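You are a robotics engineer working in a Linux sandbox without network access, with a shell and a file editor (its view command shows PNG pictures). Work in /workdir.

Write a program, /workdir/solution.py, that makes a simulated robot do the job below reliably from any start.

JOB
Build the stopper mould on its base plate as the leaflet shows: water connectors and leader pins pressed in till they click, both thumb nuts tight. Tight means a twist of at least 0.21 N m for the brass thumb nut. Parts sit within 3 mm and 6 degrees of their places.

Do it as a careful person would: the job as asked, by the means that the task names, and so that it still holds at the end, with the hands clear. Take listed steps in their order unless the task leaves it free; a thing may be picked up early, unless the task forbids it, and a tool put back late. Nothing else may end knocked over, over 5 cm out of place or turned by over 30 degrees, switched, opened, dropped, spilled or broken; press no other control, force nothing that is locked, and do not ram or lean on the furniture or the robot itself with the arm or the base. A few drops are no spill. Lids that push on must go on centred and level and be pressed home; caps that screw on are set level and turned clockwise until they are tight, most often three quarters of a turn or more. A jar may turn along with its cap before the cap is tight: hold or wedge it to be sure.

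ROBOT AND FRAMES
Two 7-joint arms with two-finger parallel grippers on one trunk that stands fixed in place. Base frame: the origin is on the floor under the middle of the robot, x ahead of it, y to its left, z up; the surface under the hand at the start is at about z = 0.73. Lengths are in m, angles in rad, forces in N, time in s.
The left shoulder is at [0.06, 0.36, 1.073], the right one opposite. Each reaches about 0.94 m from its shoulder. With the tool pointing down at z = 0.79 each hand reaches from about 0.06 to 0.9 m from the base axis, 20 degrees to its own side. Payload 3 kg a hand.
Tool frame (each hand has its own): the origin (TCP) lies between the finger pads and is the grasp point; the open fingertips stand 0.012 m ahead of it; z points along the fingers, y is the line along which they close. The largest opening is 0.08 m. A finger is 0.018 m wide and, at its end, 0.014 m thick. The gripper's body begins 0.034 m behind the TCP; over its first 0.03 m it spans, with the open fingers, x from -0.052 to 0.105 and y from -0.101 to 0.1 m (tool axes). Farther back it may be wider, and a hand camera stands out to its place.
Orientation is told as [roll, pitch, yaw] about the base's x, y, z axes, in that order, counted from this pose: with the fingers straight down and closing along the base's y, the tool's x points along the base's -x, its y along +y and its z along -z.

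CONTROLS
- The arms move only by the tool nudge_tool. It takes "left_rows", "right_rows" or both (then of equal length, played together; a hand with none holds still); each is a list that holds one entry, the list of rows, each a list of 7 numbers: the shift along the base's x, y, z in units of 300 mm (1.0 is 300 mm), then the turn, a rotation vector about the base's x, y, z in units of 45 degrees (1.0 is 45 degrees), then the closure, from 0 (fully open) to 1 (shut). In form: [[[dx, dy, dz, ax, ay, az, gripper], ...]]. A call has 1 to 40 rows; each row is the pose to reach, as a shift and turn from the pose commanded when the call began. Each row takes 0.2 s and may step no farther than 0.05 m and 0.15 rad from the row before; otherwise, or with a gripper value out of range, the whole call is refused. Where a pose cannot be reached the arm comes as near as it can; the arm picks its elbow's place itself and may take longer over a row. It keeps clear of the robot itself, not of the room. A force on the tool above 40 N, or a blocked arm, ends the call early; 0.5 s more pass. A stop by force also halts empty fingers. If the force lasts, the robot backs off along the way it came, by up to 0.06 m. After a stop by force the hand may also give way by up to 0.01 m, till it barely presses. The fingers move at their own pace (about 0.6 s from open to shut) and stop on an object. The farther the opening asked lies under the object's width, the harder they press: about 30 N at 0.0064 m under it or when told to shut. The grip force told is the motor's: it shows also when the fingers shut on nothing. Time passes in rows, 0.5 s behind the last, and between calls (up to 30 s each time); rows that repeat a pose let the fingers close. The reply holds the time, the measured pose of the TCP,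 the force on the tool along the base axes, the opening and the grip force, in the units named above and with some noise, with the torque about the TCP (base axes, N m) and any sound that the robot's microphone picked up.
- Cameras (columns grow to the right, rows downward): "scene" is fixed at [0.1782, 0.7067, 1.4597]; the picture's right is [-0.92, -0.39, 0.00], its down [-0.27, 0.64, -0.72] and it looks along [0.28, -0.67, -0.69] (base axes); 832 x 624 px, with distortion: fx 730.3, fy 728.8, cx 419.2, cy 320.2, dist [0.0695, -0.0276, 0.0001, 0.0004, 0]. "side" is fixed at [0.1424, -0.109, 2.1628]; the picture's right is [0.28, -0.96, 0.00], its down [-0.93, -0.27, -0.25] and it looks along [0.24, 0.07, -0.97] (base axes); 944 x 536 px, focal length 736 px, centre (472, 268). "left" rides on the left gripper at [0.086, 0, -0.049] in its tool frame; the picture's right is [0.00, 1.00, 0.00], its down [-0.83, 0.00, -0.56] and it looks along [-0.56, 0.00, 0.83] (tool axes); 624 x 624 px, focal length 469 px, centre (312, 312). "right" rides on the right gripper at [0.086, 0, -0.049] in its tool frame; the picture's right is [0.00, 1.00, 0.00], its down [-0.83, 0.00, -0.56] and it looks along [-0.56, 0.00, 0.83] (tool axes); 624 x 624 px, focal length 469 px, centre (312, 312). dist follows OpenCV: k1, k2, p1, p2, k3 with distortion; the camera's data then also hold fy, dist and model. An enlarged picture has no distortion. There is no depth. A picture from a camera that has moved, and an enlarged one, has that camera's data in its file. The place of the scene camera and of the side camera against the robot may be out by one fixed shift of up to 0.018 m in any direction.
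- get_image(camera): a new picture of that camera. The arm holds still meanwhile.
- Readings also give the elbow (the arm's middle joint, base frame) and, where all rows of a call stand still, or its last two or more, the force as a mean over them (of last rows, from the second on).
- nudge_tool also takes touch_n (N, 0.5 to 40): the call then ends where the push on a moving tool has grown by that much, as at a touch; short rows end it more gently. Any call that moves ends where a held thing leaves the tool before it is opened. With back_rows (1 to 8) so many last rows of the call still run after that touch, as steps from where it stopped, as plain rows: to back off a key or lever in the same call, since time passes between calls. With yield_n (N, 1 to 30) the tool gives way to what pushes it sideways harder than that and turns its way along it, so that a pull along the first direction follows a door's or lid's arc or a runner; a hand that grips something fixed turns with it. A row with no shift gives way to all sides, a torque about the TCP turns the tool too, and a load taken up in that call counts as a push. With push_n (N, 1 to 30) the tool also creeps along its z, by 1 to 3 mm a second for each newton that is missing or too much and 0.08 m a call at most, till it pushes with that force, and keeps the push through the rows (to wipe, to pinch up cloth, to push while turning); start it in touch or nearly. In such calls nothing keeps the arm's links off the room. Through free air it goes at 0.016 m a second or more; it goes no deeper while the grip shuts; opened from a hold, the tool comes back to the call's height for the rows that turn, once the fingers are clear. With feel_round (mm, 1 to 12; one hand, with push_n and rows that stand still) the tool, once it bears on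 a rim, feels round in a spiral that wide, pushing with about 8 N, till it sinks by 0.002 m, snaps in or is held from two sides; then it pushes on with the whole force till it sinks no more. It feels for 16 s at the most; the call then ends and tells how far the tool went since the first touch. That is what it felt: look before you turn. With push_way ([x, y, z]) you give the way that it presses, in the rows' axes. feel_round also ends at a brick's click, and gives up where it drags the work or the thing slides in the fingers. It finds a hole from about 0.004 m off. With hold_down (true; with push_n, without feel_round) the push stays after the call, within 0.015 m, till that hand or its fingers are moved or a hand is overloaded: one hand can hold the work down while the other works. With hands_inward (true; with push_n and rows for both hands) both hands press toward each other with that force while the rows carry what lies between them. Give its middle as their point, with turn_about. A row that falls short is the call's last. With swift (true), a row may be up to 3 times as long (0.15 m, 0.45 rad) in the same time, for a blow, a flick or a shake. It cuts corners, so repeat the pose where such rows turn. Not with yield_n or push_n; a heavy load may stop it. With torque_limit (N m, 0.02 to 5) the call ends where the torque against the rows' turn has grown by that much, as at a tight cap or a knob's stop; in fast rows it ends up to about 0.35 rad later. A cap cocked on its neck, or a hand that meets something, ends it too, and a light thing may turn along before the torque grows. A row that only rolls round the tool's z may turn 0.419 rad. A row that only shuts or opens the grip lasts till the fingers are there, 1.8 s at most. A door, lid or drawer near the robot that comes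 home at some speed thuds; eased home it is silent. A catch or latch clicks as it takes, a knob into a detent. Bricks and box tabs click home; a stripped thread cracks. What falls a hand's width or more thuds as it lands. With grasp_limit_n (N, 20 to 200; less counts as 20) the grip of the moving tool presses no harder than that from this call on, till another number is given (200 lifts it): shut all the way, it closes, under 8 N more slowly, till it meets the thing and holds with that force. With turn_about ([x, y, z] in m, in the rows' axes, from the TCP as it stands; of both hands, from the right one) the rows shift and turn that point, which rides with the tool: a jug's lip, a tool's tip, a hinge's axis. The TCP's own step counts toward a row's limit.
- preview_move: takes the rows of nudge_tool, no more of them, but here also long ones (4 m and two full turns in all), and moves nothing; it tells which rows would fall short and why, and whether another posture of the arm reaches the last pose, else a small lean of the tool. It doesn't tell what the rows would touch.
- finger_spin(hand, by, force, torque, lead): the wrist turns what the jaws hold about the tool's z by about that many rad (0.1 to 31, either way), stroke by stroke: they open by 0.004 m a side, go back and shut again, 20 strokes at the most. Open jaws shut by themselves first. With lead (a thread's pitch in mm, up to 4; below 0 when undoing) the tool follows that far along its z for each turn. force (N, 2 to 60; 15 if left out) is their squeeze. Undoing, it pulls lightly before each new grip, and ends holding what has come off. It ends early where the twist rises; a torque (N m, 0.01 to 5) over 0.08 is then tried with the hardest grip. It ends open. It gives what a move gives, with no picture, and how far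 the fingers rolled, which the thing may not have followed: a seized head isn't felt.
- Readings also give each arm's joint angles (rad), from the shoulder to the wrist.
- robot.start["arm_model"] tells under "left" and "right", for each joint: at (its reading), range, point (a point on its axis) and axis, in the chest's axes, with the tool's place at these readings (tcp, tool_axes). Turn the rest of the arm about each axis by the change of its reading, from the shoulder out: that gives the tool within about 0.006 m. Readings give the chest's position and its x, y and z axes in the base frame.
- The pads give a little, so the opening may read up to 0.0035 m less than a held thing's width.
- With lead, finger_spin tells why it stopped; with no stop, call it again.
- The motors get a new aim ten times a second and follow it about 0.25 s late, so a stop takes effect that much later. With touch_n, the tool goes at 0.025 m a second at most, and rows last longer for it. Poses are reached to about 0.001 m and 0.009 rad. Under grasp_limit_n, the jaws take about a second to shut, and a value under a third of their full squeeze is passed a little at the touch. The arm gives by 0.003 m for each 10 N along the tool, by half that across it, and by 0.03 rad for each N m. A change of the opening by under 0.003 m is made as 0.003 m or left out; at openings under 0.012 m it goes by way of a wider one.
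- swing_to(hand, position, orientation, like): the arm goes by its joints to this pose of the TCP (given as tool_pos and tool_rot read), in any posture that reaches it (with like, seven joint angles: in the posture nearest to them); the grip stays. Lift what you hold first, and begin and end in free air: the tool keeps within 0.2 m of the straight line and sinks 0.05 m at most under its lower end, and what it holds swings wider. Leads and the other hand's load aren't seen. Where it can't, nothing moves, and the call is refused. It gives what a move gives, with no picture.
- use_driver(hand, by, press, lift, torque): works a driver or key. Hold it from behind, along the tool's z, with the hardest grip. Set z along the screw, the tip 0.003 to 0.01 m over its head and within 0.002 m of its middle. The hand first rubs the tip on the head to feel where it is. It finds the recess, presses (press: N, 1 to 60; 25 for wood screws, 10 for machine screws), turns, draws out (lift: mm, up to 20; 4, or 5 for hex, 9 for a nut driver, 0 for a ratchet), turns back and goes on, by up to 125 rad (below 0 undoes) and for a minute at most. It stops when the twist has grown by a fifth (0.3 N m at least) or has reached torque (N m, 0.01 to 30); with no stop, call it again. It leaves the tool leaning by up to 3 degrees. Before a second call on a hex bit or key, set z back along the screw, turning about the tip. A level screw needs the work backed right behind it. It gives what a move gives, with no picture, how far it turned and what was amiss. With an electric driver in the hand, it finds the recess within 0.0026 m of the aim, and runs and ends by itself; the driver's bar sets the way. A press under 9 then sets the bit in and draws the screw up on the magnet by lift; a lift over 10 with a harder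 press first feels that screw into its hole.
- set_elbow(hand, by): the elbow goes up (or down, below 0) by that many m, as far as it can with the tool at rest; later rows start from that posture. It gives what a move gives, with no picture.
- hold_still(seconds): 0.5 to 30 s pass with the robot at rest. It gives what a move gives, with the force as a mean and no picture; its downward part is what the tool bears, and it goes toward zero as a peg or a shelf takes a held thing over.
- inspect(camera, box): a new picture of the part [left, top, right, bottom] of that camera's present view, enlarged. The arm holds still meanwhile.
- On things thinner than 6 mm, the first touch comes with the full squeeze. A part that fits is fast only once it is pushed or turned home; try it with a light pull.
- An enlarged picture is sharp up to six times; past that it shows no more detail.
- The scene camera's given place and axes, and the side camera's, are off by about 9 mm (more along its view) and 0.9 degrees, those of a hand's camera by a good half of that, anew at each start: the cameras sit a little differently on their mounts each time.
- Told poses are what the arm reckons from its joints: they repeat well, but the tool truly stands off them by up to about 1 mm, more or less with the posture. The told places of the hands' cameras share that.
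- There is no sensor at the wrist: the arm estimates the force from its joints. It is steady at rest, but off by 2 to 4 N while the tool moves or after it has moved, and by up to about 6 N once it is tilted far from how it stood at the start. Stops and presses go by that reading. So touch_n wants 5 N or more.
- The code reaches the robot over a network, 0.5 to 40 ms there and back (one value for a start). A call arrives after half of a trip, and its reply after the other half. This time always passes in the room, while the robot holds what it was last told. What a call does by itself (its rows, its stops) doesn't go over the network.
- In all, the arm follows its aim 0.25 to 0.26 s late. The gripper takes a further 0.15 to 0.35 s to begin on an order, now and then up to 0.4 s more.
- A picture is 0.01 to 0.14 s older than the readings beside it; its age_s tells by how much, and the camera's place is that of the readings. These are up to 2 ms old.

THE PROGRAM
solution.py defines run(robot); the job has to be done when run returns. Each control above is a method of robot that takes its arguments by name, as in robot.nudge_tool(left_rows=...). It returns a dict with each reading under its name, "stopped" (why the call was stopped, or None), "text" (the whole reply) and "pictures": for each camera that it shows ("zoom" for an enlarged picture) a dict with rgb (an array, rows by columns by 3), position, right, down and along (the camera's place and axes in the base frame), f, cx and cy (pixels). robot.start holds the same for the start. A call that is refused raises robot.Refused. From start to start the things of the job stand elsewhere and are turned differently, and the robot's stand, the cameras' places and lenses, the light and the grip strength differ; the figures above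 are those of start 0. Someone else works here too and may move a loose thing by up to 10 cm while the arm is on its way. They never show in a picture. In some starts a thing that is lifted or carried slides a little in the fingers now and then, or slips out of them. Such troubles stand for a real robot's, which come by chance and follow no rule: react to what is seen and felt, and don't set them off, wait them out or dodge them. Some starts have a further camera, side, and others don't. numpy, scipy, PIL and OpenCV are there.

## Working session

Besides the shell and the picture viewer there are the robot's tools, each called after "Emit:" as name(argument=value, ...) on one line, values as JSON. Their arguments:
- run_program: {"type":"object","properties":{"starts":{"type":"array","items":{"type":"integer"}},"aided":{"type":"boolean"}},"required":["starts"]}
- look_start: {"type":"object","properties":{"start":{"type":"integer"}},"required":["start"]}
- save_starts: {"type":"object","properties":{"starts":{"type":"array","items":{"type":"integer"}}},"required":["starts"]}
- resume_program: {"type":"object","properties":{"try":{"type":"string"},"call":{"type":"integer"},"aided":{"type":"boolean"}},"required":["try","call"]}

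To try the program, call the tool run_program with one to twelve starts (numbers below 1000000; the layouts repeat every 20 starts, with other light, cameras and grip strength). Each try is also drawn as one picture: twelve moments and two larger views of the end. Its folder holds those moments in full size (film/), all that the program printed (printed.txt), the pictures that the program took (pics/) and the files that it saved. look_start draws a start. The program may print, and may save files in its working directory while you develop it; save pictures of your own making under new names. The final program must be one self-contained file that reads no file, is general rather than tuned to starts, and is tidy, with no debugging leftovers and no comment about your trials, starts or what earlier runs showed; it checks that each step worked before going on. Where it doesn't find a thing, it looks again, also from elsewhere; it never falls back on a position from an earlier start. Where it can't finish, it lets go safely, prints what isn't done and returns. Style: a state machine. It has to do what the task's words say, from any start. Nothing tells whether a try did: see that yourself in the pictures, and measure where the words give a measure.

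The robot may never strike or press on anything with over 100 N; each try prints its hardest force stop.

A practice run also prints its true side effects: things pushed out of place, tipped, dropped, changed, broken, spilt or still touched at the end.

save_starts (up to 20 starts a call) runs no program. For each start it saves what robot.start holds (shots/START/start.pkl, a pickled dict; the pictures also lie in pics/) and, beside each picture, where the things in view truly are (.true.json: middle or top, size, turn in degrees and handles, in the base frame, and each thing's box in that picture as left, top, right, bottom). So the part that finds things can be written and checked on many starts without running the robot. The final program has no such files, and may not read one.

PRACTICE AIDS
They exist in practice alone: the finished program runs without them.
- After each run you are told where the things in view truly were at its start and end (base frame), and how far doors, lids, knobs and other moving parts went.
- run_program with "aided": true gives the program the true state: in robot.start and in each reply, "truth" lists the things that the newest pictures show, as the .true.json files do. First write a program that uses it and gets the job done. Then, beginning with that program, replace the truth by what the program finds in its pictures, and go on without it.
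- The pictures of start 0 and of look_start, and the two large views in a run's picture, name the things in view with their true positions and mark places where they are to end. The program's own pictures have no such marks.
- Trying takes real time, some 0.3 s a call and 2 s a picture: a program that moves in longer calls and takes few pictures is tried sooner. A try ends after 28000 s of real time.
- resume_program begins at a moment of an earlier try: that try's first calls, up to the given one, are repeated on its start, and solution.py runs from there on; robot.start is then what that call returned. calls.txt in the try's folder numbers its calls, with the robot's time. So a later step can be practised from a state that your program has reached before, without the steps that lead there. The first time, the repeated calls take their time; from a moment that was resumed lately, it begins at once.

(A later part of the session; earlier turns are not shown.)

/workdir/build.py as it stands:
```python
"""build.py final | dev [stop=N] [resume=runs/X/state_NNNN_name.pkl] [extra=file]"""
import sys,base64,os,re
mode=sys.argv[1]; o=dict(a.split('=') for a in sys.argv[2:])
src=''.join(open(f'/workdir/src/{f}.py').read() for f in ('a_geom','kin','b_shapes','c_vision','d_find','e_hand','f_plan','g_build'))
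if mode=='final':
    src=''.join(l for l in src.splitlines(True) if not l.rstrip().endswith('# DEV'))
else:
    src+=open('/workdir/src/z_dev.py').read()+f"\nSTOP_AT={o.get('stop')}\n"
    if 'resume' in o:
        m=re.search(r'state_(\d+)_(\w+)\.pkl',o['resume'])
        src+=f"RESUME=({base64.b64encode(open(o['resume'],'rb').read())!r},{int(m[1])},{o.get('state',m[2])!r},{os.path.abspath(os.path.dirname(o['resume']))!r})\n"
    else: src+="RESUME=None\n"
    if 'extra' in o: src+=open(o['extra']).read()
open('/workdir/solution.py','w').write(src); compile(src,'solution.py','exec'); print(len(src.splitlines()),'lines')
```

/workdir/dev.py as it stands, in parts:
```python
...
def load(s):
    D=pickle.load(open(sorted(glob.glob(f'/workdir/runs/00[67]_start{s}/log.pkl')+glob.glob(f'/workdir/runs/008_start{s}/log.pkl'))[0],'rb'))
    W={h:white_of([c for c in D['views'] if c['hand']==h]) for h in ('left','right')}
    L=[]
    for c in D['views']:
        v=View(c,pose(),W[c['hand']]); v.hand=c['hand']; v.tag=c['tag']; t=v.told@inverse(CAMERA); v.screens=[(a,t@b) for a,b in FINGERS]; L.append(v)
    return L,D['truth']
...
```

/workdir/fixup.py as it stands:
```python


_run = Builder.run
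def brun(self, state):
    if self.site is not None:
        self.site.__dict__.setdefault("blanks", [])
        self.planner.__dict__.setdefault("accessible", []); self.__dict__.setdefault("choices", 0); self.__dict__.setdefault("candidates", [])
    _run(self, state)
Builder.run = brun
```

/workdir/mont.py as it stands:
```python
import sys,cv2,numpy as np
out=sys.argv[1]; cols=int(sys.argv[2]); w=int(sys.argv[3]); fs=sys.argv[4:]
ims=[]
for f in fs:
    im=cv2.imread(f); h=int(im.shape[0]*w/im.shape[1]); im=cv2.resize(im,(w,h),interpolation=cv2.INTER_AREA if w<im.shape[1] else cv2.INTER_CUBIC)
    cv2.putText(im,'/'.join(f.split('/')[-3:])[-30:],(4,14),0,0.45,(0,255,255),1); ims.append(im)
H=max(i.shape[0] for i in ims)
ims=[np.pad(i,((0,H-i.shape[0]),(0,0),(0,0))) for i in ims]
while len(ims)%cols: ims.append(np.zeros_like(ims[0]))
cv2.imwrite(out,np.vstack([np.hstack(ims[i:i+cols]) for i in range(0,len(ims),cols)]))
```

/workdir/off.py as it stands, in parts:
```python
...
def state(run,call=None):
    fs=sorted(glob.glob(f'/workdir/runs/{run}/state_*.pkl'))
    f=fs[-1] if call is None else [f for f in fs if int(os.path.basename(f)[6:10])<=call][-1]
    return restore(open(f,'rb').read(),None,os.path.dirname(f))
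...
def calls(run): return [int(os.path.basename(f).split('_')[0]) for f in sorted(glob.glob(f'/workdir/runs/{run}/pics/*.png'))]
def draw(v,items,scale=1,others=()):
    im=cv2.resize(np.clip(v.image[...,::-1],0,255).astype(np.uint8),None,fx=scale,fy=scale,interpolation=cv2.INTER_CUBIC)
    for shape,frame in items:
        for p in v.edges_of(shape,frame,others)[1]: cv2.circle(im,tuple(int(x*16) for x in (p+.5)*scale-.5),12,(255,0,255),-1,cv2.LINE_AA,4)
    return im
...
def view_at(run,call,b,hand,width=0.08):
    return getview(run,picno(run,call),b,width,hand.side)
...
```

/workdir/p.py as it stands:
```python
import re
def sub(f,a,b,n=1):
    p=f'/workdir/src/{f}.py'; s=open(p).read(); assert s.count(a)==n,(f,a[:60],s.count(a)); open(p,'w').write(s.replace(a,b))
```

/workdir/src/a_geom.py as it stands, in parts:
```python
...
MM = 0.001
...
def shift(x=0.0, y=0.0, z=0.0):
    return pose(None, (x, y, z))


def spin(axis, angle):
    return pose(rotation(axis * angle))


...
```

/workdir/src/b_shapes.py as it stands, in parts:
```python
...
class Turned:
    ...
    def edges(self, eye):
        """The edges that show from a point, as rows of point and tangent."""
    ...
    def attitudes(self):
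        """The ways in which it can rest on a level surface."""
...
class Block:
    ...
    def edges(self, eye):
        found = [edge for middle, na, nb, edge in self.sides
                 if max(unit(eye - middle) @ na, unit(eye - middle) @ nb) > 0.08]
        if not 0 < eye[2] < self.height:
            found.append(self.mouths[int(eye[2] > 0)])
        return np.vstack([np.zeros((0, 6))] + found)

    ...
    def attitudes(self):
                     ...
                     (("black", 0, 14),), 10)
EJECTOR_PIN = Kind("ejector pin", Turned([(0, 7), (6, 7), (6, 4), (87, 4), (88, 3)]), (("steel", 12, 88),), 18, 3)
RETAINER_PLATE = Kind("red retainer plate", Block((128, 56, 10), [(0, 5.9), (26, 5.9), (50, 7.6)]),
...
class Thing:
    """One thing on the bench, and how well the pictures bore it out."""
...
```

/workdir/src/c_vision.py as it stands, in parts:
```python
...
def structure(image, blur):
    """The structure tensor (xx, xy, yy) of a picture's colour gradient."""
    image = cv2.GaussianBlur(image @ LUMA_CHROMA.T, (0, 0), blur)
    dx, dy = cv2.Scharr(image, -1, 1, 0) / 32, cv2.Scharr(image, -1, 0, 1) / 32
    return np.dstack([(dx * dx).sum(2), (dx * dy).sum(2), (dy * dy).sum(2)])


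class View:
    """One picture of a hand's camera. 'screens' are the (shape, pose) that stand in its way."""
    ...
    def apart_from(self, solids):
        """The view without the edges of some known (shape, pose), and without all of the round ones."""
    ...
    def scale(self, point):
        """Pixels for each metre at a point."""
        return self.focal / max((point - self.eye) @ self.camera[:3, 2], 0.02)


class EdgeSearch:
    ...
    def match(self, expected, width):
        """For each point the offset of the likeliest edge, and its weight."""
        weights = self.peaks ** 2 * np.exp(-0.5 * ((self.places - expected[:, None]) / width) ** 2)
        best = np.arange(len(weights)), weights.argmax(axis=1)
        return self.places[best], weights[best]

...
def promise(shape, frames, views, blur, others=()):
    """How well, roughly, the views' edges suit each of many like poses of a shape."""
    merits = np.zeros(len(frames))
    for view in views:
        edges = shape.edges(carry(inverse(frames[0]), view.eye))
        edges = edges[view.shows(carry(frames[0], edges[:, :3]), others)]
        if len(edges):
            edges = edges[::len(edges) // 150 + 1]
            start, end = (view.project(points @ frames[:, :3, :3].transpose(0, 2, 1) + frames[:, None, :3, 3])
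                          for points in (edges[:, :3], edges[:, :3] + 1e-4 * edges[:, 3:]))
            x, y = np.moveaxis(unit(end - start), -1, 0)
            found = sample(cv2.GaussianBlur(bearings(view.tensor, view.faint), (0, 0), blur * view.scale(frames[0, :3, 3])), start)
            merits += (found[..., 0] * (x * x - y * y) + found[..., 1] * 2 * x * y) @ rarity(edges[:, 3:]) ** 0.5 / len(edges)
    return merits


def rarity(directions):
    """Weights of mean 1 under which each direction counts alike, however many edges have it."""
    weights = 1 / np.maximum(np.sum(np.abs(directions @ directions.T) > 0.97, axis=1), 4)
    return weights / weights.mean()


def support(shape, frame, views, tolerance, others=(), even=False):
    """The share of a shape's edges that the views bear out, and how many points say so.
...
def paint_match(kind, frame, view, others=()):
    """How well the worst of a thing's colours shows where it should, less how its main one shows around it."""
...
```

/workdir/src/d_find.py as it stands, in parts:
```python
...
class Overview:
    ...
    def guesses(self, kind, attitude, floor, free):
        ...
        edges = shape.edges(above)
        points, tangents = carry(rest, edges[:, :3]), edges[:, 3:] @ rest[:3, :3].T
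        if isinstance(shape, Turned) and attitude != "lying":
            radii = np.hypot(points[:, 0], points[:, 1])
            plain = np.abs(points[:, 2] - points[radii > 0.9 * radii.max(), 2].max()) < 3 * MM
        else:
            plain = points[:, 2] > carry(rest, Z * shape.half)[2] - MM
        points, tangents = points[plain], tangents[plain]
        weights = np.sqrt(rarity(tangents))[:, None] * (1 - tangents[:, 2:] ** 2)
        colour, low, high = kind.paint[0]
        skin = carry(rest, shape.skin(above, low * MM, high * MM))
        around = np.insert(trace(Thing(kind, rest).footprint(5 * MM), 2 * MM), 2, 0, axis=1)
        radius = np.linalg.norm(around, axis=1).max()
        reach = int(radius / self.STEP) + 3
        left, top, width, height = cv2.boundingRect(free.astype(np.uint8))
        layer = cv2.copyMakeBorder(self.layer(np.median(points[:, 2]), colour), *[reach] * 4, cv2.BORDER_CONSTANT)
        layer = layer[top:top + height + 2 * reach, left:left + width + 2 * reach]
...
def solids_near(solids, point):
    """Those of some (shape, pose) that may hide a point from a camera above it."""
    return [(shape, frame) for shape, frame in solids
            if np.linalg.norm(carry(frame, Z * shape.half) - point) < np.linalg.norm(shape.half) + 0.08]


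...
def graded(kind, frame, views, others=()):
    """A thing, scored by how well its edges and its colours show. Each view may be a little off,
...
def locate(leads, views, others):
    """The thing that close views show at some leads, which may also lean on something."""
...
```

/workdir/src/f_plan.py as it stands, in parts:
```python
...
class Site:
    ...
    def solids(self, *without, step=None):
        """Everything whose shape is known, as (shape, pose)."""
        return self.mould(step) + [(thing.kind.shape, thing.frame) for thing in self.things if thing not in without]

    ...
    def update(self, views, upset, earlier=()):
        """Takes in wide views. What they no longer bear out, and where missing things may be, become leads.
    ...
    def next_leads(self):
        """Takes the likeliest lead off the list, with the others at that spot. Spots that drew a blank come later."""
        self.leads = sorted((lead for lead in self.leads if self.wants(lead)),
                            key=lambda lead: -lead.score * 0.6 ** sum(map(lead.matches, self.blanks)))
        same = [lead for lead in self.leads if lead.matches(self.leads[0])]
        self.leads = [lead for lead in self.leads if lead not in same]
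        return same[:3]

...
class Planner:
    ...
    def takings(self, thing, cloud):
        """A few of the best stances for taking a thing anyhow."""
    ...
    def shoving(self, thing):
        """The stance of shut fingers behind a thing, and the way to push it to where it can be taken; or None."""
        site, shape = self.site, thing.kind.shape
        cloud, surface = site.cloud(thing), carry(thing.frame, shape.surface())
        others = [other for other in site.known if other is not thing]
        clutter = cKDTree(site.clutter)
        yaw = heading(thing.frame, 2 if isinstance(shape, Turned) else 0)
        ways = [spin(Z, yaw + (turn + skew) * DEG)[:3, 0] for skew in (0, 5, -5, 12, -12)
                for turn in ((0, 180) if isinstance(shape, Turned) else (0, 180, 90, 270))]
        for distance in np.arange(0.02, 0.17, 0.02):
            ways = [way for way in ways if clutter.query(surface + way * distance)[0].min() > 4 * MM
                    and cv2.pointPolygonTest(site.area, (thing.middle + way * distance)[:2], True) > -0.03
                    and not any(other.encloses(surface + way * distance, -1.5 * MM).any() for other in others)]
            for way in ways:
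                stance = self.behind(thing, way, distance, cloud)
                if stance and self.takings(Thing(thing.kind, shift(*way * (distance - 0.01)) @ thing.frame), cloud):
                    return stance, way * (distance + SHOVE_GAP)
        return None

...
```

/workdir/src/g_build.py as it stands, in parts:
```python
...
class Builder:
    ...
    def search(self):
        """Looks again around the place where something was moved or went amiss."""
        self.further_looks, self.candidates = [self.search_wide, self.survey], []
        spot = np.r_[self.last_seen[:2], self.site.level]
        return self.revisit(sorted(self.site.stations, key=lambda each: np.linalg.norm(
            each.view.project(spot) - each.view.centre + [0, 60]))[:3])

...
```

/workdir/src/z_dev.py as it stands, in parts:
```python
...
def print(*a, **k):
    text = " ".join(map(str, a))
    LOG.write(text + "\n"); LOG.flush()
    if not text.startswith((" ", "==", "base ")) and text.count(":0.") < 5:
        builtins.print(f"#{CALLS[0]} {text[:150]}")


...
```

```bash
cd /workdir && grep "^==\|^  - \|exam" runs/024_start3/log.txt | sed 's/ejector pin/ep/; s/ moved.*//; s/ rise.*//; s/    #[0-9]* exam: / x /; s/^  - #/ /; s/lead //; s/score //' | awk '/^==/{printf "\n%s", $0; next} /^ x /{printf " x(%s %s %s)", $2,$3,$4; next} {printf " %s", $2}' | sed 's/ examine//g' | cut -c1-420
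```

```text
 search x(ep 1.00 0.19) x(ep 0.44 0.53) x(ep 0.39 0.53) x(ep 0.30 0.26) search_wide x(ep 0.43 0.53) x(ep 0.37 0.67) x(ep 0.25 0.19) x(ep 0.23 0.20)
== #296 take 3 ep right>right aside=False recover search x(ep 1.00 0.33) x(ep 1.00 0.66) x(ep 0.44 0.53) x(ep 0.29 0.30) search_wide x(ep 0.43 0.55) x(ep 0.31 0.24) x(ep 0.26 0.18) x(ep 0.24 0.49) survey x(ep 0.42 0.24) x(ep 0.38 0.32) x(ep 0.34 0.27) x(ep 0.32 0.53)
== #413 take 3 ep right>right aside=False carry_over insert let_go check
== #429 take 4 ep right>right aside=True set_aside search x(ep 1.00 0.65) x(ep 0.41 0.43) x(ep 0.41 0.27)
== #466 take 4 ep left>left aside=True set_aside search shove search x(ep 1.00 0.56) x(ep 1.00 0.63) x(ep 0.38 0.56) search_wide x(ep 0.38 0.49) x(ep 0.29 0.18) x(ep 0.23 0.42) survey x(ep 0.33 0.44) x(ep 0.33 0.16) x(ep 0.33 0.12) shove search x(ep 1.00 0.32) x(ep 0.42 0.66) x(ep 0.35 0.44)
== #616 take 4 ep right>right aside=True set_aside search x(ep 1.00 0.57) x(ep 0.26 0.07) x(ep 0.21 0.14) search_wide x(ep 0.37 0.41) x(ep 0.21 0.12) survey x(ep 0.34 0.56) x(ep 0.30 0.44) x(ep 0.29 0.47)
== #722 take 4 ep left>right aside=False hand_over carry_over insert let_go check shove search x(ep 1.00 0.55) x(ep 0.32 0.60) x(ep 0.27 0.27) search_wide x(ep 0.45 0.54) x(ep 0.22 0.41) x(ep 0.22 0.32) survey x(ep 0.35 0.45) x(ep 0.30 0.53) x(ep 0.29 0.43) shove search x(ep 1.00 0.58) x(ep 0.39 0.56) x(ep 0.28 0.29) search_wide x(ep 0.37 0.56) x(ep 0.23 0.36) x(ep 0.22 0.18) survey x(ep 0.43 0.18) x(ep 0.39 0.06) x(
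== #1059 take 5 ep right>right aside=True set_aside search x(ep 1.00 0.73)
== #1085 take 5 ep left>right aside=False hand_over carry_over insert let_go check
```

```bash
cd /workdir && grep "exam: ejector" runs/024_start3/log.txt | awk '{gsub("#","",$1); if ($8>0.42) print}' | sed 's/exam: ejector pin //; s/moved.*//' | awk '{printf "%s | ", $0} NR%2==0{print ""}' | sed 's/  */ /g'
```

```text
252 lead 0.44 score 0.53 at [ 713.8 -126.3 734.38] rise -0.04 | 256 lead 0.39 score 0.53 at [ 594.1 -185.63 734.38] rise -0.04 | 
283 lead 0.43 score 0.53 at [ 713.65 -126.53 734.38] rise -0.04 | 287 lead 0.37 score 0.67 at [ 592.88 -185.29 734.38] rise -0.04 | 
317 lead 1.00 score 0.66 at [ 592.89 -185.01 734.38] rise -0.04 | 321 lead 0.44 score 0.53 at [ 713.89 -126.69 734.38] rise -0.04 | 
347 lead 0.43 score 0.55 at [ 713.7 -126.49 734.38] rise -0.04 | 361 lead 0.24 score 0.49 at [ 712.52 -119.6 738.48] rise 0.45 | 
413 lead 0.32 score 0.53 at [ 713.82 -126.51 734.38] rise -0.04 | 457 lead 1.00 score 0.65 at [ 592.98 -185.25 734.38] rise -0.04 | 
462 lead 0.41 score 0.43 at [575.07 335.68 744.4 ] rise 0.11 | 505 lead 1.00 score 0.56 at [ 742.54 -134.68 748.36] rise 0.16 | 
509 lead 1.00 score 0.63 at [ 593.03 -185.3 734.38] rise -0.04 | 513 lead 0.38 score 0.56 at [ 711.35 -108.09 734.38] rise -0.04 | 
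535 lead 0.38 score 0.49 at [ 710.36 -108.01 734.38] rise -0.04 | 580 lead 0.33 score 0.44 at [565.17 363.06 786.76] rise 0.95 | 
612 lead 0.42 score 0.66 at [ 600.61 -127.75 734.38] rise -0.04 | 616 lead 0.35 score 0.44 at [ 657.08 -456.09 761.34] rise 0.98 | 
641 lead 1.00 score 0.57 at [ 711.4 -107.67 734.38] rise -0.04 | 713 lead 0.34 score 0.56 at [ 711.24 -107.63 734.38] rise -0.04 | 
718 lead 0.30 score 0.44 at [565.29 382.93 783.87] rise 0.95 | 722 lead 0.29 score 0.47 at [539.3 164.19 777.08] rise 0.96 | 
767 lead 1.00 score 0.55 at [ 713.62 -127.63 734.38] rise -0.04 | 771 lead 0.32 score 0.60 at [ 713.53 -127.62 734.38] rise -0.04 | 
798 lead 0.45 score 0.54 at [ 713.59 -127.67 734.38] rise -0.04 | 844 lead 0.35 score 0.45 at [540.88 -46.47 772.88] rise 0.96 | 
848 lead 0.30 score 0.53 at [ 713.61 -127.59 734.38] rise -0.04 | 853 lead 0.29 score 0.43 at [567.76 335.37 788.68] rise 0.91 | 
871 lead 1.00 score 0.58 at [ 711.47 -109.3 734.38] rise -0.04 | 875 lead 0.39 score 0.56 at [ 711.49 -109.17 734.38] rise -0.04 | 
901 lead 0.37 score 0.56 at [ 711.41 -109.08 734.38] rise -0.04 | 957 lead 0.34 score 0.53 at [ 711.7 -109.04 734.38] rise -0.04 | 
974 lead 1.00 score 0.59 at [ 711.01 -129.46 734.38] rise -0.04 | 978 lead 0.30 score 0.57 at [ 711.09 -129.41 734.38] rise -0.04 | 
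1004 lead 0.45 score 0.54 at [ 711.06 -129.26 734.38] rise -0.04 | 1008 lead 0.23 score 0.50 at [ 709.66 -123.56 736.99] rise 0.36 | 
1013 lead 0.22 score 0.49 at [569.98 331.64 778.04] rise 0.95 | 1050 lead 0.37 score 0.57 at [ 711.21 -129.25 734.38] rise -0.04 | 
1085 lead 1.00 score 0.73 at [ 499.53 -156.96 734.38] rise -0.04 | 
```

```bash
cd /workdir && cat > /tmp/b.py <<'E'
exec(open('off.py').read())
import re
run='024_start3'
ins=[int(l.split()[0]) for l in open(f'/workdir/runs/{run}/calls.txt') if l.split()[-1]=='inspect']
log={int(m[1]):(float(m[2]),np.array(m[3].split(),float)*1e-3,float(m[4])) for m in re.finditer(r'#(\d+) exam: ejector pin lead [\d.]+ score ([\d.]+) at \[(.*?)\] rise ([-\d.]+)',open(f'/workdir/runs/{run}/log.txt').read())}
D=[]
for c in (252,256,287,513,535,612,1085,462,580,616,722,844,1013,505):
    sc,mid,rise=log[c]; b=state(run,c-1); hand=b.hands[int(mid[1] < min(b.site.base[1, 3], 0.1))]
    O=solids_near(b.site.solids(),mid); V=[view_at(run,k,b,hand) for k in ins if c-4<k<=c]; W=[v.apart_from(O) for v in V]
    att=EJECTOR_PIN.shape.attitudes()
    if rise<0.9:
        L=[Thing(EJECTOR_PIN,shift(mid[0],mid[1],b.site.level)@spin(Z,y)@att['lying']) for y in np.arange(0,np.pi,0.06)]
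        L=[max(L,key=lambda t:support(t.kind.shape,t.frame,W,1.5*MM,O)[0])]
    else: L=[Thing(EJECTOR_PIN,shift(*mid-Z*0.044))]
    t=locate(L,W,O); print(c,sc,round(t.score,2),t.middle*1e3,[round(float(3*np.sqrt(np.median(v.tensor[...,0]+v.tensor[...,2]))),1) for v in V],[round(v.level) for v in V],[round(v.scale(mid)/1e3,1) for v in V],flush=True)
    D.append((c,[v.__dict__ for v in V],t.frame,[(s,f) for s,f in O]))
pickle.dump(D,open('/tmp/pinexams.pkl','wb'))
E
python3 /tmp/b.py
```

```text
252 0.53 0.53 [ 713.8  -126.3   734.38] [3.1, 3.0] [111, 113] [np.float64(4.5), np.float64(4.5)]
256 0.53 0.67 [ 593.   -185.4   734.38] [3.2, 3.1] [116, 117] [np.float64(4.5), np.float64(4.5)]
287 0.67 0.66 [ 592.78 -185.26  734.38] [3.1, 3.0] [112, 118] [np.float64(4.5), np.float64(4.5)]
513 0.56 0.55 [ 711.36 -108.09  734.38] [3.1, 3.0] [111, 118] [np.float64(4.5), np.float64(4.5)]
535 0.49 0.56 [ 711.39 -107.79  734.38] [3.1, 3.0] [108, 106] [np.float64(4.5), np.float64(4.5)]
612 0.66 0.66 [ 600.61 -127.75  734.38] [3.1, 3.0] [114, 112] [np.float64(4.5), np.float64(4.5)]
1085 0.73 0.73 [ 499.53 -156.95  734.38] [3.0, 2.9] [109, 111] [np.float64(4.5), np.float64(4.4)]
462 0.43 0.45 [580.3  330.76 757.08] [2.8, 3.0] [97, 86] [np.float64(4.0), np.float64(3.9)]
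580 0.44 0.48 [565.3  382.79 783.6 ] [3.0, 2.9] [86, 92] [np.float64(4.5), np.float64(4.4)]
616 0.44 0.37 [ 651.68 -456.64  761.34] [2.9, 2.9] [109, 128] [np.float64(5.0), np.float64(5.0)]
722 0.47 0.18 [507.57 168.93 757.99] [3.0, 3.0] [113, 106] [np.float64(4.4), np.float64(4.3)]
844 0.45 0.43 [542.86 -48.98 762.21] [2.9, 2.9] [108, 107] [np.float64(4.3), np.float64(4.3)]
1013 0.49 0.25 [566.83 336.45 778.04] [3.0, 3.0] [84, 90] [np.float64(4.4), np.float64(4.3)]
505 0.56 0.46 [ 740.75 -128.91  734.38] [3.1, 3.1] [115, 117] [np.float64(4.6), np.float64(4.6)]
```

```bash
cd /workdir && cat > /tmp/b.py <<'E'
exec(open('off.py').read())
D=pickle.load(open('/tmp/pinexams.pkl','rb'))
print([d[0] for d in D])
for blur,floor,k in ((0.7,2.5,3),(1.2,2.5,3),(1.2,1.5,3),(1.6,1.5,3),(1.6,1.0,3),(1.2,1.5,2)):
    row=[]
    for c,VD,frame,O in D:
        V=[]
        for d in VD:
            v=View.__new__(View); v.__dict__.update(d); v.tensor=structure(v.image,blur)*(blur/0.7)**2*0.8; n=np.sqrt(np.median(v.tensor[...,0]+v.tensor[...,2])); v.faint=max(floor,k*n); V.append(v.apart_from(O))
        row.append((graded(EJECTOR_PIN,frame,V,O).score,support(EJECTOR_PIN.shape,frame,V,0.6*MM,O)[0]))
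    print(blur,floor,k,f'{n*k:.1f}',np.array(row).T)
E
python3 /tmp/b.py
```

```text
[252, 256, 287, 513, 535, 612, 1085, 462, 580, 616, 722, 844, 1013, 505]
0.7 2.5 3 2.7 [[0.53 0.67 0.66 0.55 0.56 0.66 0.73 0.45 0.48 0.37 0.18 0.43 0.25 0.46]
 [0.75 0.78 0.77 0.74 0.73 0.83 0.83 0.43 0.55 0.38 0.34 0.48 0.29 0.47]]
1.2 2.5 3 2.8 [[0.54 0.63 0.63 0.56 0.56 0.63 0.7  0.43 0.48 0.3  0.21 0.44 0.22 0.42]
 [0.76 0.76 0.75 0.76 0.73 0.83 0.78 0.42 0.56 0.33 0.37 0.48 0.29 0.45]]
1.2 1.5 3 2.8 [[0.54 0.63 0.63 0.56 0.56 0.63 0.7  0.43 0.48 0.3  0.21 0.44 0.22 0.42]
 [0.76 0.76 0.75 0.76 0.73 0.83 0.78 0.42 0.56 0.33 0.37 0.48 0.29 0.45]]
1.6 1.5 3 2.7 [[0.5  0.59 0.56 0.53 0.53 0.6  0.67 0.41 0.49 0.29 0.21 0.42 0.2  0.36]
 [0.76 0.72 0.71 0.75 0.72 0.81 0.75 0.41 0.57 0.31 0.39 0.49 0.29 0.43]]
1.6 1.0 3 2.7 [[0.5  0.59 0.56 0.53 0.53 0.6  0.67 0.41 0.49 0.29 0.21 0.42 0.2  0.36]
 [0.76 0.72 0.71 0.75 0.72 0.81 0.75 0.41 0.57 0.31 0.39 0.49 0.29 0.43]]
1.2 1.5 2 1.9 [[0.63 0.7  0.72 0.65 0.65 0.69 0.76 0.49 0.51 0.34 0.27 0.47 0.28 0.47]
 [0.83 0.83 0.82 0.84 0.81 0.86 0.83 0.47 0.59 0.37 0.43 0.5  0.35 0.49]]
```

```bash
cd /workdir && cat > /tmp/pa.py <<'E'
exec(open('p.py').read())
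sub('c_vision','''    """Weights of mean 1 under which each direction counts alike, however many edges have it."""
    weights = 1 / np.maximum(np.sum(np.abs(directions @ directions.T) > 0.97, axis=1), 4)
''','''    """Weights of mean 1 under which edges count the less, the more of them have the same direction."""
    weights = np.maximum(np.sum(np.abs(directions @ directions.T) > 0.97, axis=1), 4) ** -0.5
''')
sub('c_vision','rarity(edges[:, 3:]) ** 0.5','rarity(edges[:, 3:])')
sub('d_find','np.sqrt(rarity(tangents))[:, None]','rarity(tangents)[:, None]')
sub('f_plan','''                if stance and self.takings(Thing(thing.kind, shift(*way * (distance - 0.01)) @ thing.frame), cloud):
''','''                if stance and all(self.takings(Thing(thing.kind, shift(*way * (distance + more)) @ thing.frame), cloud)
                                  for more in (-0.012, 0, 0.012)):
''')
E
python3 /tmp/pa.py; cat > /tmp/b.py <<'E'
exec(open('off.py').read())
D=pickle.load(open('/tmp/pinexams.pkl','rb')); row=[]
for c,VD,frame,O in D:
    V=[]
    for d in VD:
        v=View.__new__(View); v.__dict__.update(d); V.append(v.apart_from(O))
    row.append(graded(EJECTOR_PIN,frame,V,O).score)
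print(np.array(row))
E
python3 /tmp/b.py; python3 build.py dev stop=6 resume=runs/021_start5/state_0279_search.pkl extra=fixup.py
cat > flow.sh <<'E'
#!/bin/bash
# compact flow of a run's log
awk -F'#' -v a=${2:-0} -v b=${3:-99999} '{split($2,x," "); n=x[1]+0; if (n>0) cur=n; if (cur>=a && cur<=b) print}' /workdir/runs/$1/log.txt | grep "^==\|^  - \|exam:\|^[a-z_]*: " | python3 -c "
import sys,re
for l in sys.stdin:
    l=l.rstrip()
    if m:=re.match(r'== (#\d+) take (\d+) (.*) (\w)\w+>(\w)\w+ aside=(\w)',l): print('\n'+m[1],m[2],''.join(w[0] for w in m[3].split()),m[4]+m[5]+('A' if m[6]=='T' else ''),end='')
    elif m:=re.search(r'exam: (.*) lead (\S+) score (\S+)',l): print(' x('+''.join(w[0] for w in m[1].split()),m[2][1:],m[3][1:]+')',end='')
    elif l.startswith('  - '):
        if l.split()[2] not in ('examine','carry_over','let_go','check','recover','insert','press','hand_over'): print('',l.split()[2],end='')
    elif not re.match(r'\w+:0',l): print(' ['+l[:70]+']',end='')
print()" | grep -v "^#[0-9]* [0-9]* [a-z]* [lr][lr]\( screw\)\?$"
E
chmod +x flow.sh
```

```text
[0.64 0.72 0.72 0.64 0.65 0.74 0.78 0.45 0.51 0.39 0.28 0.46 0.27 0.44]
2378 lines
```

Emit:
resume_program(try="021_start5", call=279, aided=true)

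```text
start 5: the program ran to its end; ended at 1083 s after 352 calls; force stops 0; side effects: none; picture: runs/025_start5/film.png
truly, at the start (base frame, m): black ejector plate middle [0.461, 0.254, 0.737], turned -84.0 degrees; red retainer plate middle [0.75, 0.07, 0.735], turned 38.0 degrees; silver core plate middle [0.65, 0.324, 0.739], turned -90.0 degrees; blue clamp plate middle [0.732, 0.349, 0.735], turned -88.0 degrees; ejector pin middle [0.74, -0.117, 0.779], turned -90.0 degrees; copper core middle [0.435, -0.02, 0.747], turned -144.0 degrees; ejector pin middle [0.74, -0.162, 0.779], turned -90.0 degrees; copper core middle [0.455, 0.081, 0.747], turned 71.0 degrees; ejector pin middle [0.74, -0.207, 0.779], turned -90.0 degrees; copper core middle [0.512, -0.174, 0.747], turned 79.0 degrees; yellow return spring middle [0.697, -0.069, 0.742], turned -57.0 degrees; green riser block middle [0.552, 0.529, 0.755], turned 82.0 degrees; yellow return spring middle [0.48, -0.104, 0.742], turned 48.0 degrees; green riser block middle [0.52, 0.383, 0.755], turned 16.0 degrees; black leader pin middle [0.577, -0.334, 0.738], turned 150.0 degrees; brass thumb nut middle [0.563, -0.124, 0.744], turned -122.0 degrees
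truly, at the end (base frame, m): black ejector plate middle [0.61, 0.06, 0.753], turned -90.0 degrees; red retainer plate middle [0.75, 0.07, 0.735], turned 38.0 degrees; silver core plate middle [0.65, 0.324, 0.739], turned -90.0 degrees; blue clamp plate middle [0.732, 0.349, 0.735], turned -88.0 degrees; ejector pin middle [0.61, 0.034, 0.798], turned 77.0 degrees; copper core middle [0.435, -0.02, 0.747], turned -144.0 degrees; ejector pin middle [0.61, 0.086, 0.798], turned -71.0 degrees; copper core middle [0.455, 0.081, 0.747], turned 71.0 degrees; ejector pin middle [0.61, 0.06, 0.798], turned -47.0 degrees; copper core middle [0.512, -0.174, 0.747], turned 79.0 degrees; yellow return spring middle [0.697, -0.069, 0.742], turned -57.0 degrees; green riser block middle [0.552, 0.529, 0.755], turned 82.0 degrees; yellow return spring middle [0.48, -0.104, 0.742], turned 48.0 degrees; green riser block middle [0.52, 0.383, 0.755], turned 16.0 degrees; black leader pin middle [0.508, -0.337, 0.738], turned -117.0 degrees; brass thumb nut middle [0.563, -0.124, 0.744], turned -122.0 degrees
#300 shove: there is no way to take the ejector pin
#312 shove: there is no way to take the ejector pin
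#469 take: the right hand does not hold the leader pin as it should
```

```bash
cd /workdir && ./flow.sh 025_start5; grep "exam: ej" runs/025_start5/log.txt | awk '$8>0.55' | cut -c1-110 | head -12; R=runs/025_start5; python3 mont.py v/m1.png 4 400 $(grep "exam: ej" $R/log.txt | awk '$8>0.55{gsub("#","",$1); printf "'$R'/dev_%04d_exam.jpg\n",$1}' | sed -n '1p;$p') $(ls $R/dev_*_take.jpg | tail -3) $(ls $R/dev_*_held.jpg) 
```

```text
 search x(ep .00 .40) x(cc .00 .87) x(ep .37 .70) shove [shove: there is no way to take the ejector pin] search x(ep .00 .70) shove [shove: there is no way to take the ejector pin] search x(ep .00 .67) x(ep .60 .42) x(ep .44 .73)
#332 5 ep rrA set_aside search x(ep .00 .56) x(ep .29 .31) x(ep .29 .31) x(ep .28 .26) x(ep .26 .29) search_wide x(ep .39 .55) x(ep .31 .28) x(ep .31 .31) x(ep .28 .33) x(ep .27 .28) survey x(ep .44 .47) x(ep .38 .41) x(ep .34 .56) x(ep .34 .39) x(ep .31 .45)
#463 5 ep rrA [take: the right hand does not hold the leader pin as it should] search x(lp .00 .00) x(ep .00 .51) x(lp .47 .72) x(ep .32 .16) x(ep .30 .26) x(ep .27 .24) x(ep .26 .13) search_wide x(ep .39 .55) x(ep .28 .37) x(ep .27 .36) x(ep .25 .16) x(ep .23 .37) survey x(ep .36 .46) x(ep .35 .47) x(ep .31 .32) x(ep .28 .15) x(ep .27 .25)
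    #300 exam: ejector pin lead 0.37 score 0.70 at [952.16 -74.26 734.4 ] rise -0.04 moved [ 0.61 -8.46  0.  ]
    #312 exam: ejector pin lead 1.00 score 0.70 at [948.84 -73.82 734.4 ] rise -0.04 moved [-3.32  0.45  0.  ]
    #324 exam: ejector pin lead 1.00 score 0.67 at [949.78 -73.75 734.4 ] rise -0.04 moved [0.94 0.07 0.  ]
    #332 exam: ejector pin lead 0.44 score 0.73 at [747.65 -80.93 731.11] rise 0.05 moved [-1.93  4.96 -3.3 ]
    #358 exam: ejector pin lead 1.00 score 0.56 at [501.54 251.2  734.4 ] rise -0.04 moved [3.46 0.1  0.  ]
    #455 exam: ejector pin lead 0.34 score 0.56 at [ 556.97 -459.89  742.03] rise 0.08 moved [  5.66 -16.43   
```

View /workdir/v/m1.png

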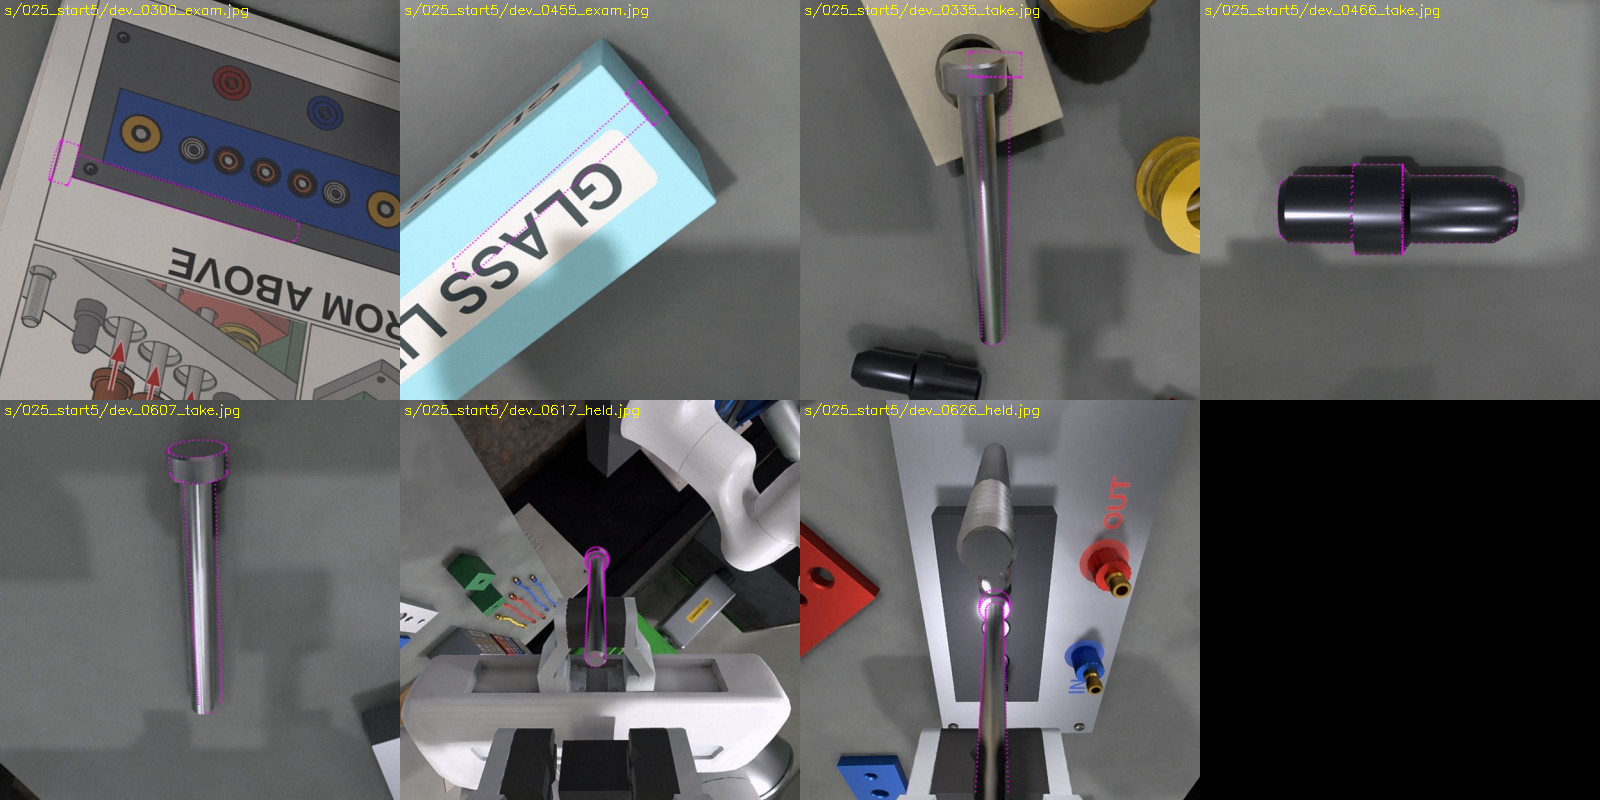

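```bash
cd /workdir && R=runs/025_start5; python3 - <<'E'
exec(open('off.py').read())
run='025_start5'
ins=[int(l.split()[0]) for l in open(f'/workdir/runs/{run}/calls.txt') if l.split()[-1]=='inspect']
b=state(run,357); L=b.site.next_leads(); print(ins[:12],[ (round(l.score,2),l.middle*1e3) for l in L])
O=solids_near(b.site.solids(),L[0].middle); V=[view_at(run,k,b,b.hands[0]).apart_from(O) for k in ins if 354<k<=358]
t=locate(L,V,O); print(t.score,[ (support(t.kind.shape,t.frame,[v],0.6*MM,O,True),paint_match(t.kind,t.frame,v,O)) for v in V])
cv2.imwrite('v/m1.png',np.hstack([draw(v,[(t.kind.shape,t.frame)]) for v in V]))
E
```

```text
[64, 66, 68, 70, 72, 74, 76, 78, 81, 83, 86, 88] [(1.0, array([498.08, 251.11, 734.4 ])), (np.float64(0.39), array([502.77, 251.72, 734.4 ]))]
0.5581989356631749 [((np.float64(0.5129045453012349), 220), np.float32(0.91630936)), ((np.float64(0.596175417262263), 212), np.float32(0.9960541))]
```

View /workdir/v/m1.png

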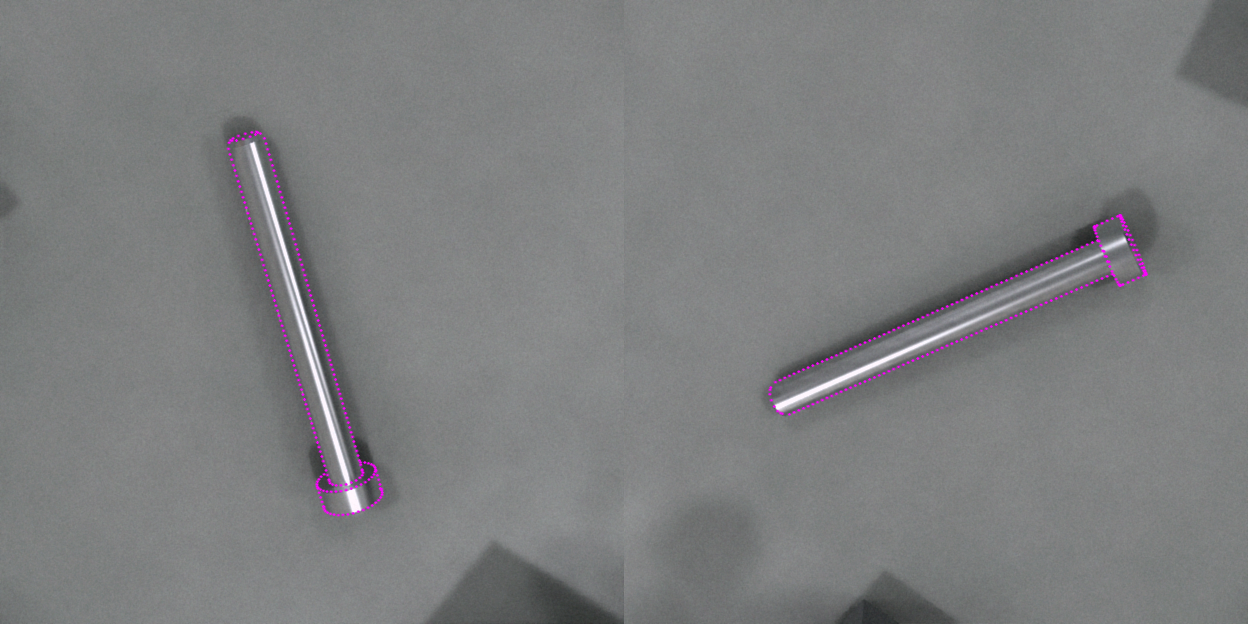

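```bash
cd /workdir; ls; wc -l src/*; cat p.py; cat build.py
```

```text
__pycache__
an1.py
bench.py
build.py
cal.npy
cal1.py
cal2.npy
cal2.py
dbg.py
dev.py
devcal.py
dump.py
dump.txt
ex1.py
ex2.py
ex3.py
ex4.py
ex5.py
exams.py
fixup.py
flow.sh
lg.sh
log.txt
mont.py
off.py
p.py
pics
rect.py
runs
shots
solution.py
src
src_v1
start0
stress.py
stress_pins.py
t.py
t1.py
tf.sh
tfind.py
tmap.py
tplan.py
tplan2.py
v
vlib.py
xlib.py
    81 src/a_geom.py
   335 src/b_shapes.py
   316 src/c_vision.py
   265 src/d_find.py
   158 src/e_hand.py
   485 src/f_plan.py
   523 src/g_build.py
    80 src/kin.py
   123 src/z_dev.py
  2366 total
import re
def sub(f,a,b,n=1):
    p=f'/workdir/src/{f}.py'; s=open(p).read(); assert s.count(a)==n,(f,a[:60],s.count(a)); open(p,'w').write(s.replace(a,b))
"""build.py final | dev [stop=N] [resume=runs/X/state_NNNN_name.pkl] [extra=file]"""
import sys,base64,os,re
mode=sys.argv[1]; o=dict(a.split('=') for a in sys.argv[2:])
src=''.join(open(f'/workdir/src/{f}.py').read() for f in ('a_geom','kin','b_shapes','c_vision','d_find','e_hand','f_plan','g_build'))
if mode=='final':
    src=''.join(l for l in src.splitlines(True) if not l.rstrip().endswith('# DEV'))
else:
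    src+=open('/workdir/src/z_dev.py').read()+f"\nSTOP_AT={o.get('stop')}\n"
    if 'resume' in o:
        m=re.search(r'state_(\d+)_(\w+)\.pkl',o['resume'])
        src+=f"RESUME=({base64.b64encode(open(o['resume'],'rb').read())!r},{int(m[1])},{o.get('state',m[2])!r},{os.path.abspath(os.path.dirname(o['resume']))!r})\n"
    else: src+="RESUME=None\n"
    if 'extra' in o: src+=open(o['extra']).read()
open('/workdir/solution.py','w').write(src); compile(src,'solution.py','exec'); print(len(src.splitlines()),'lines')
```

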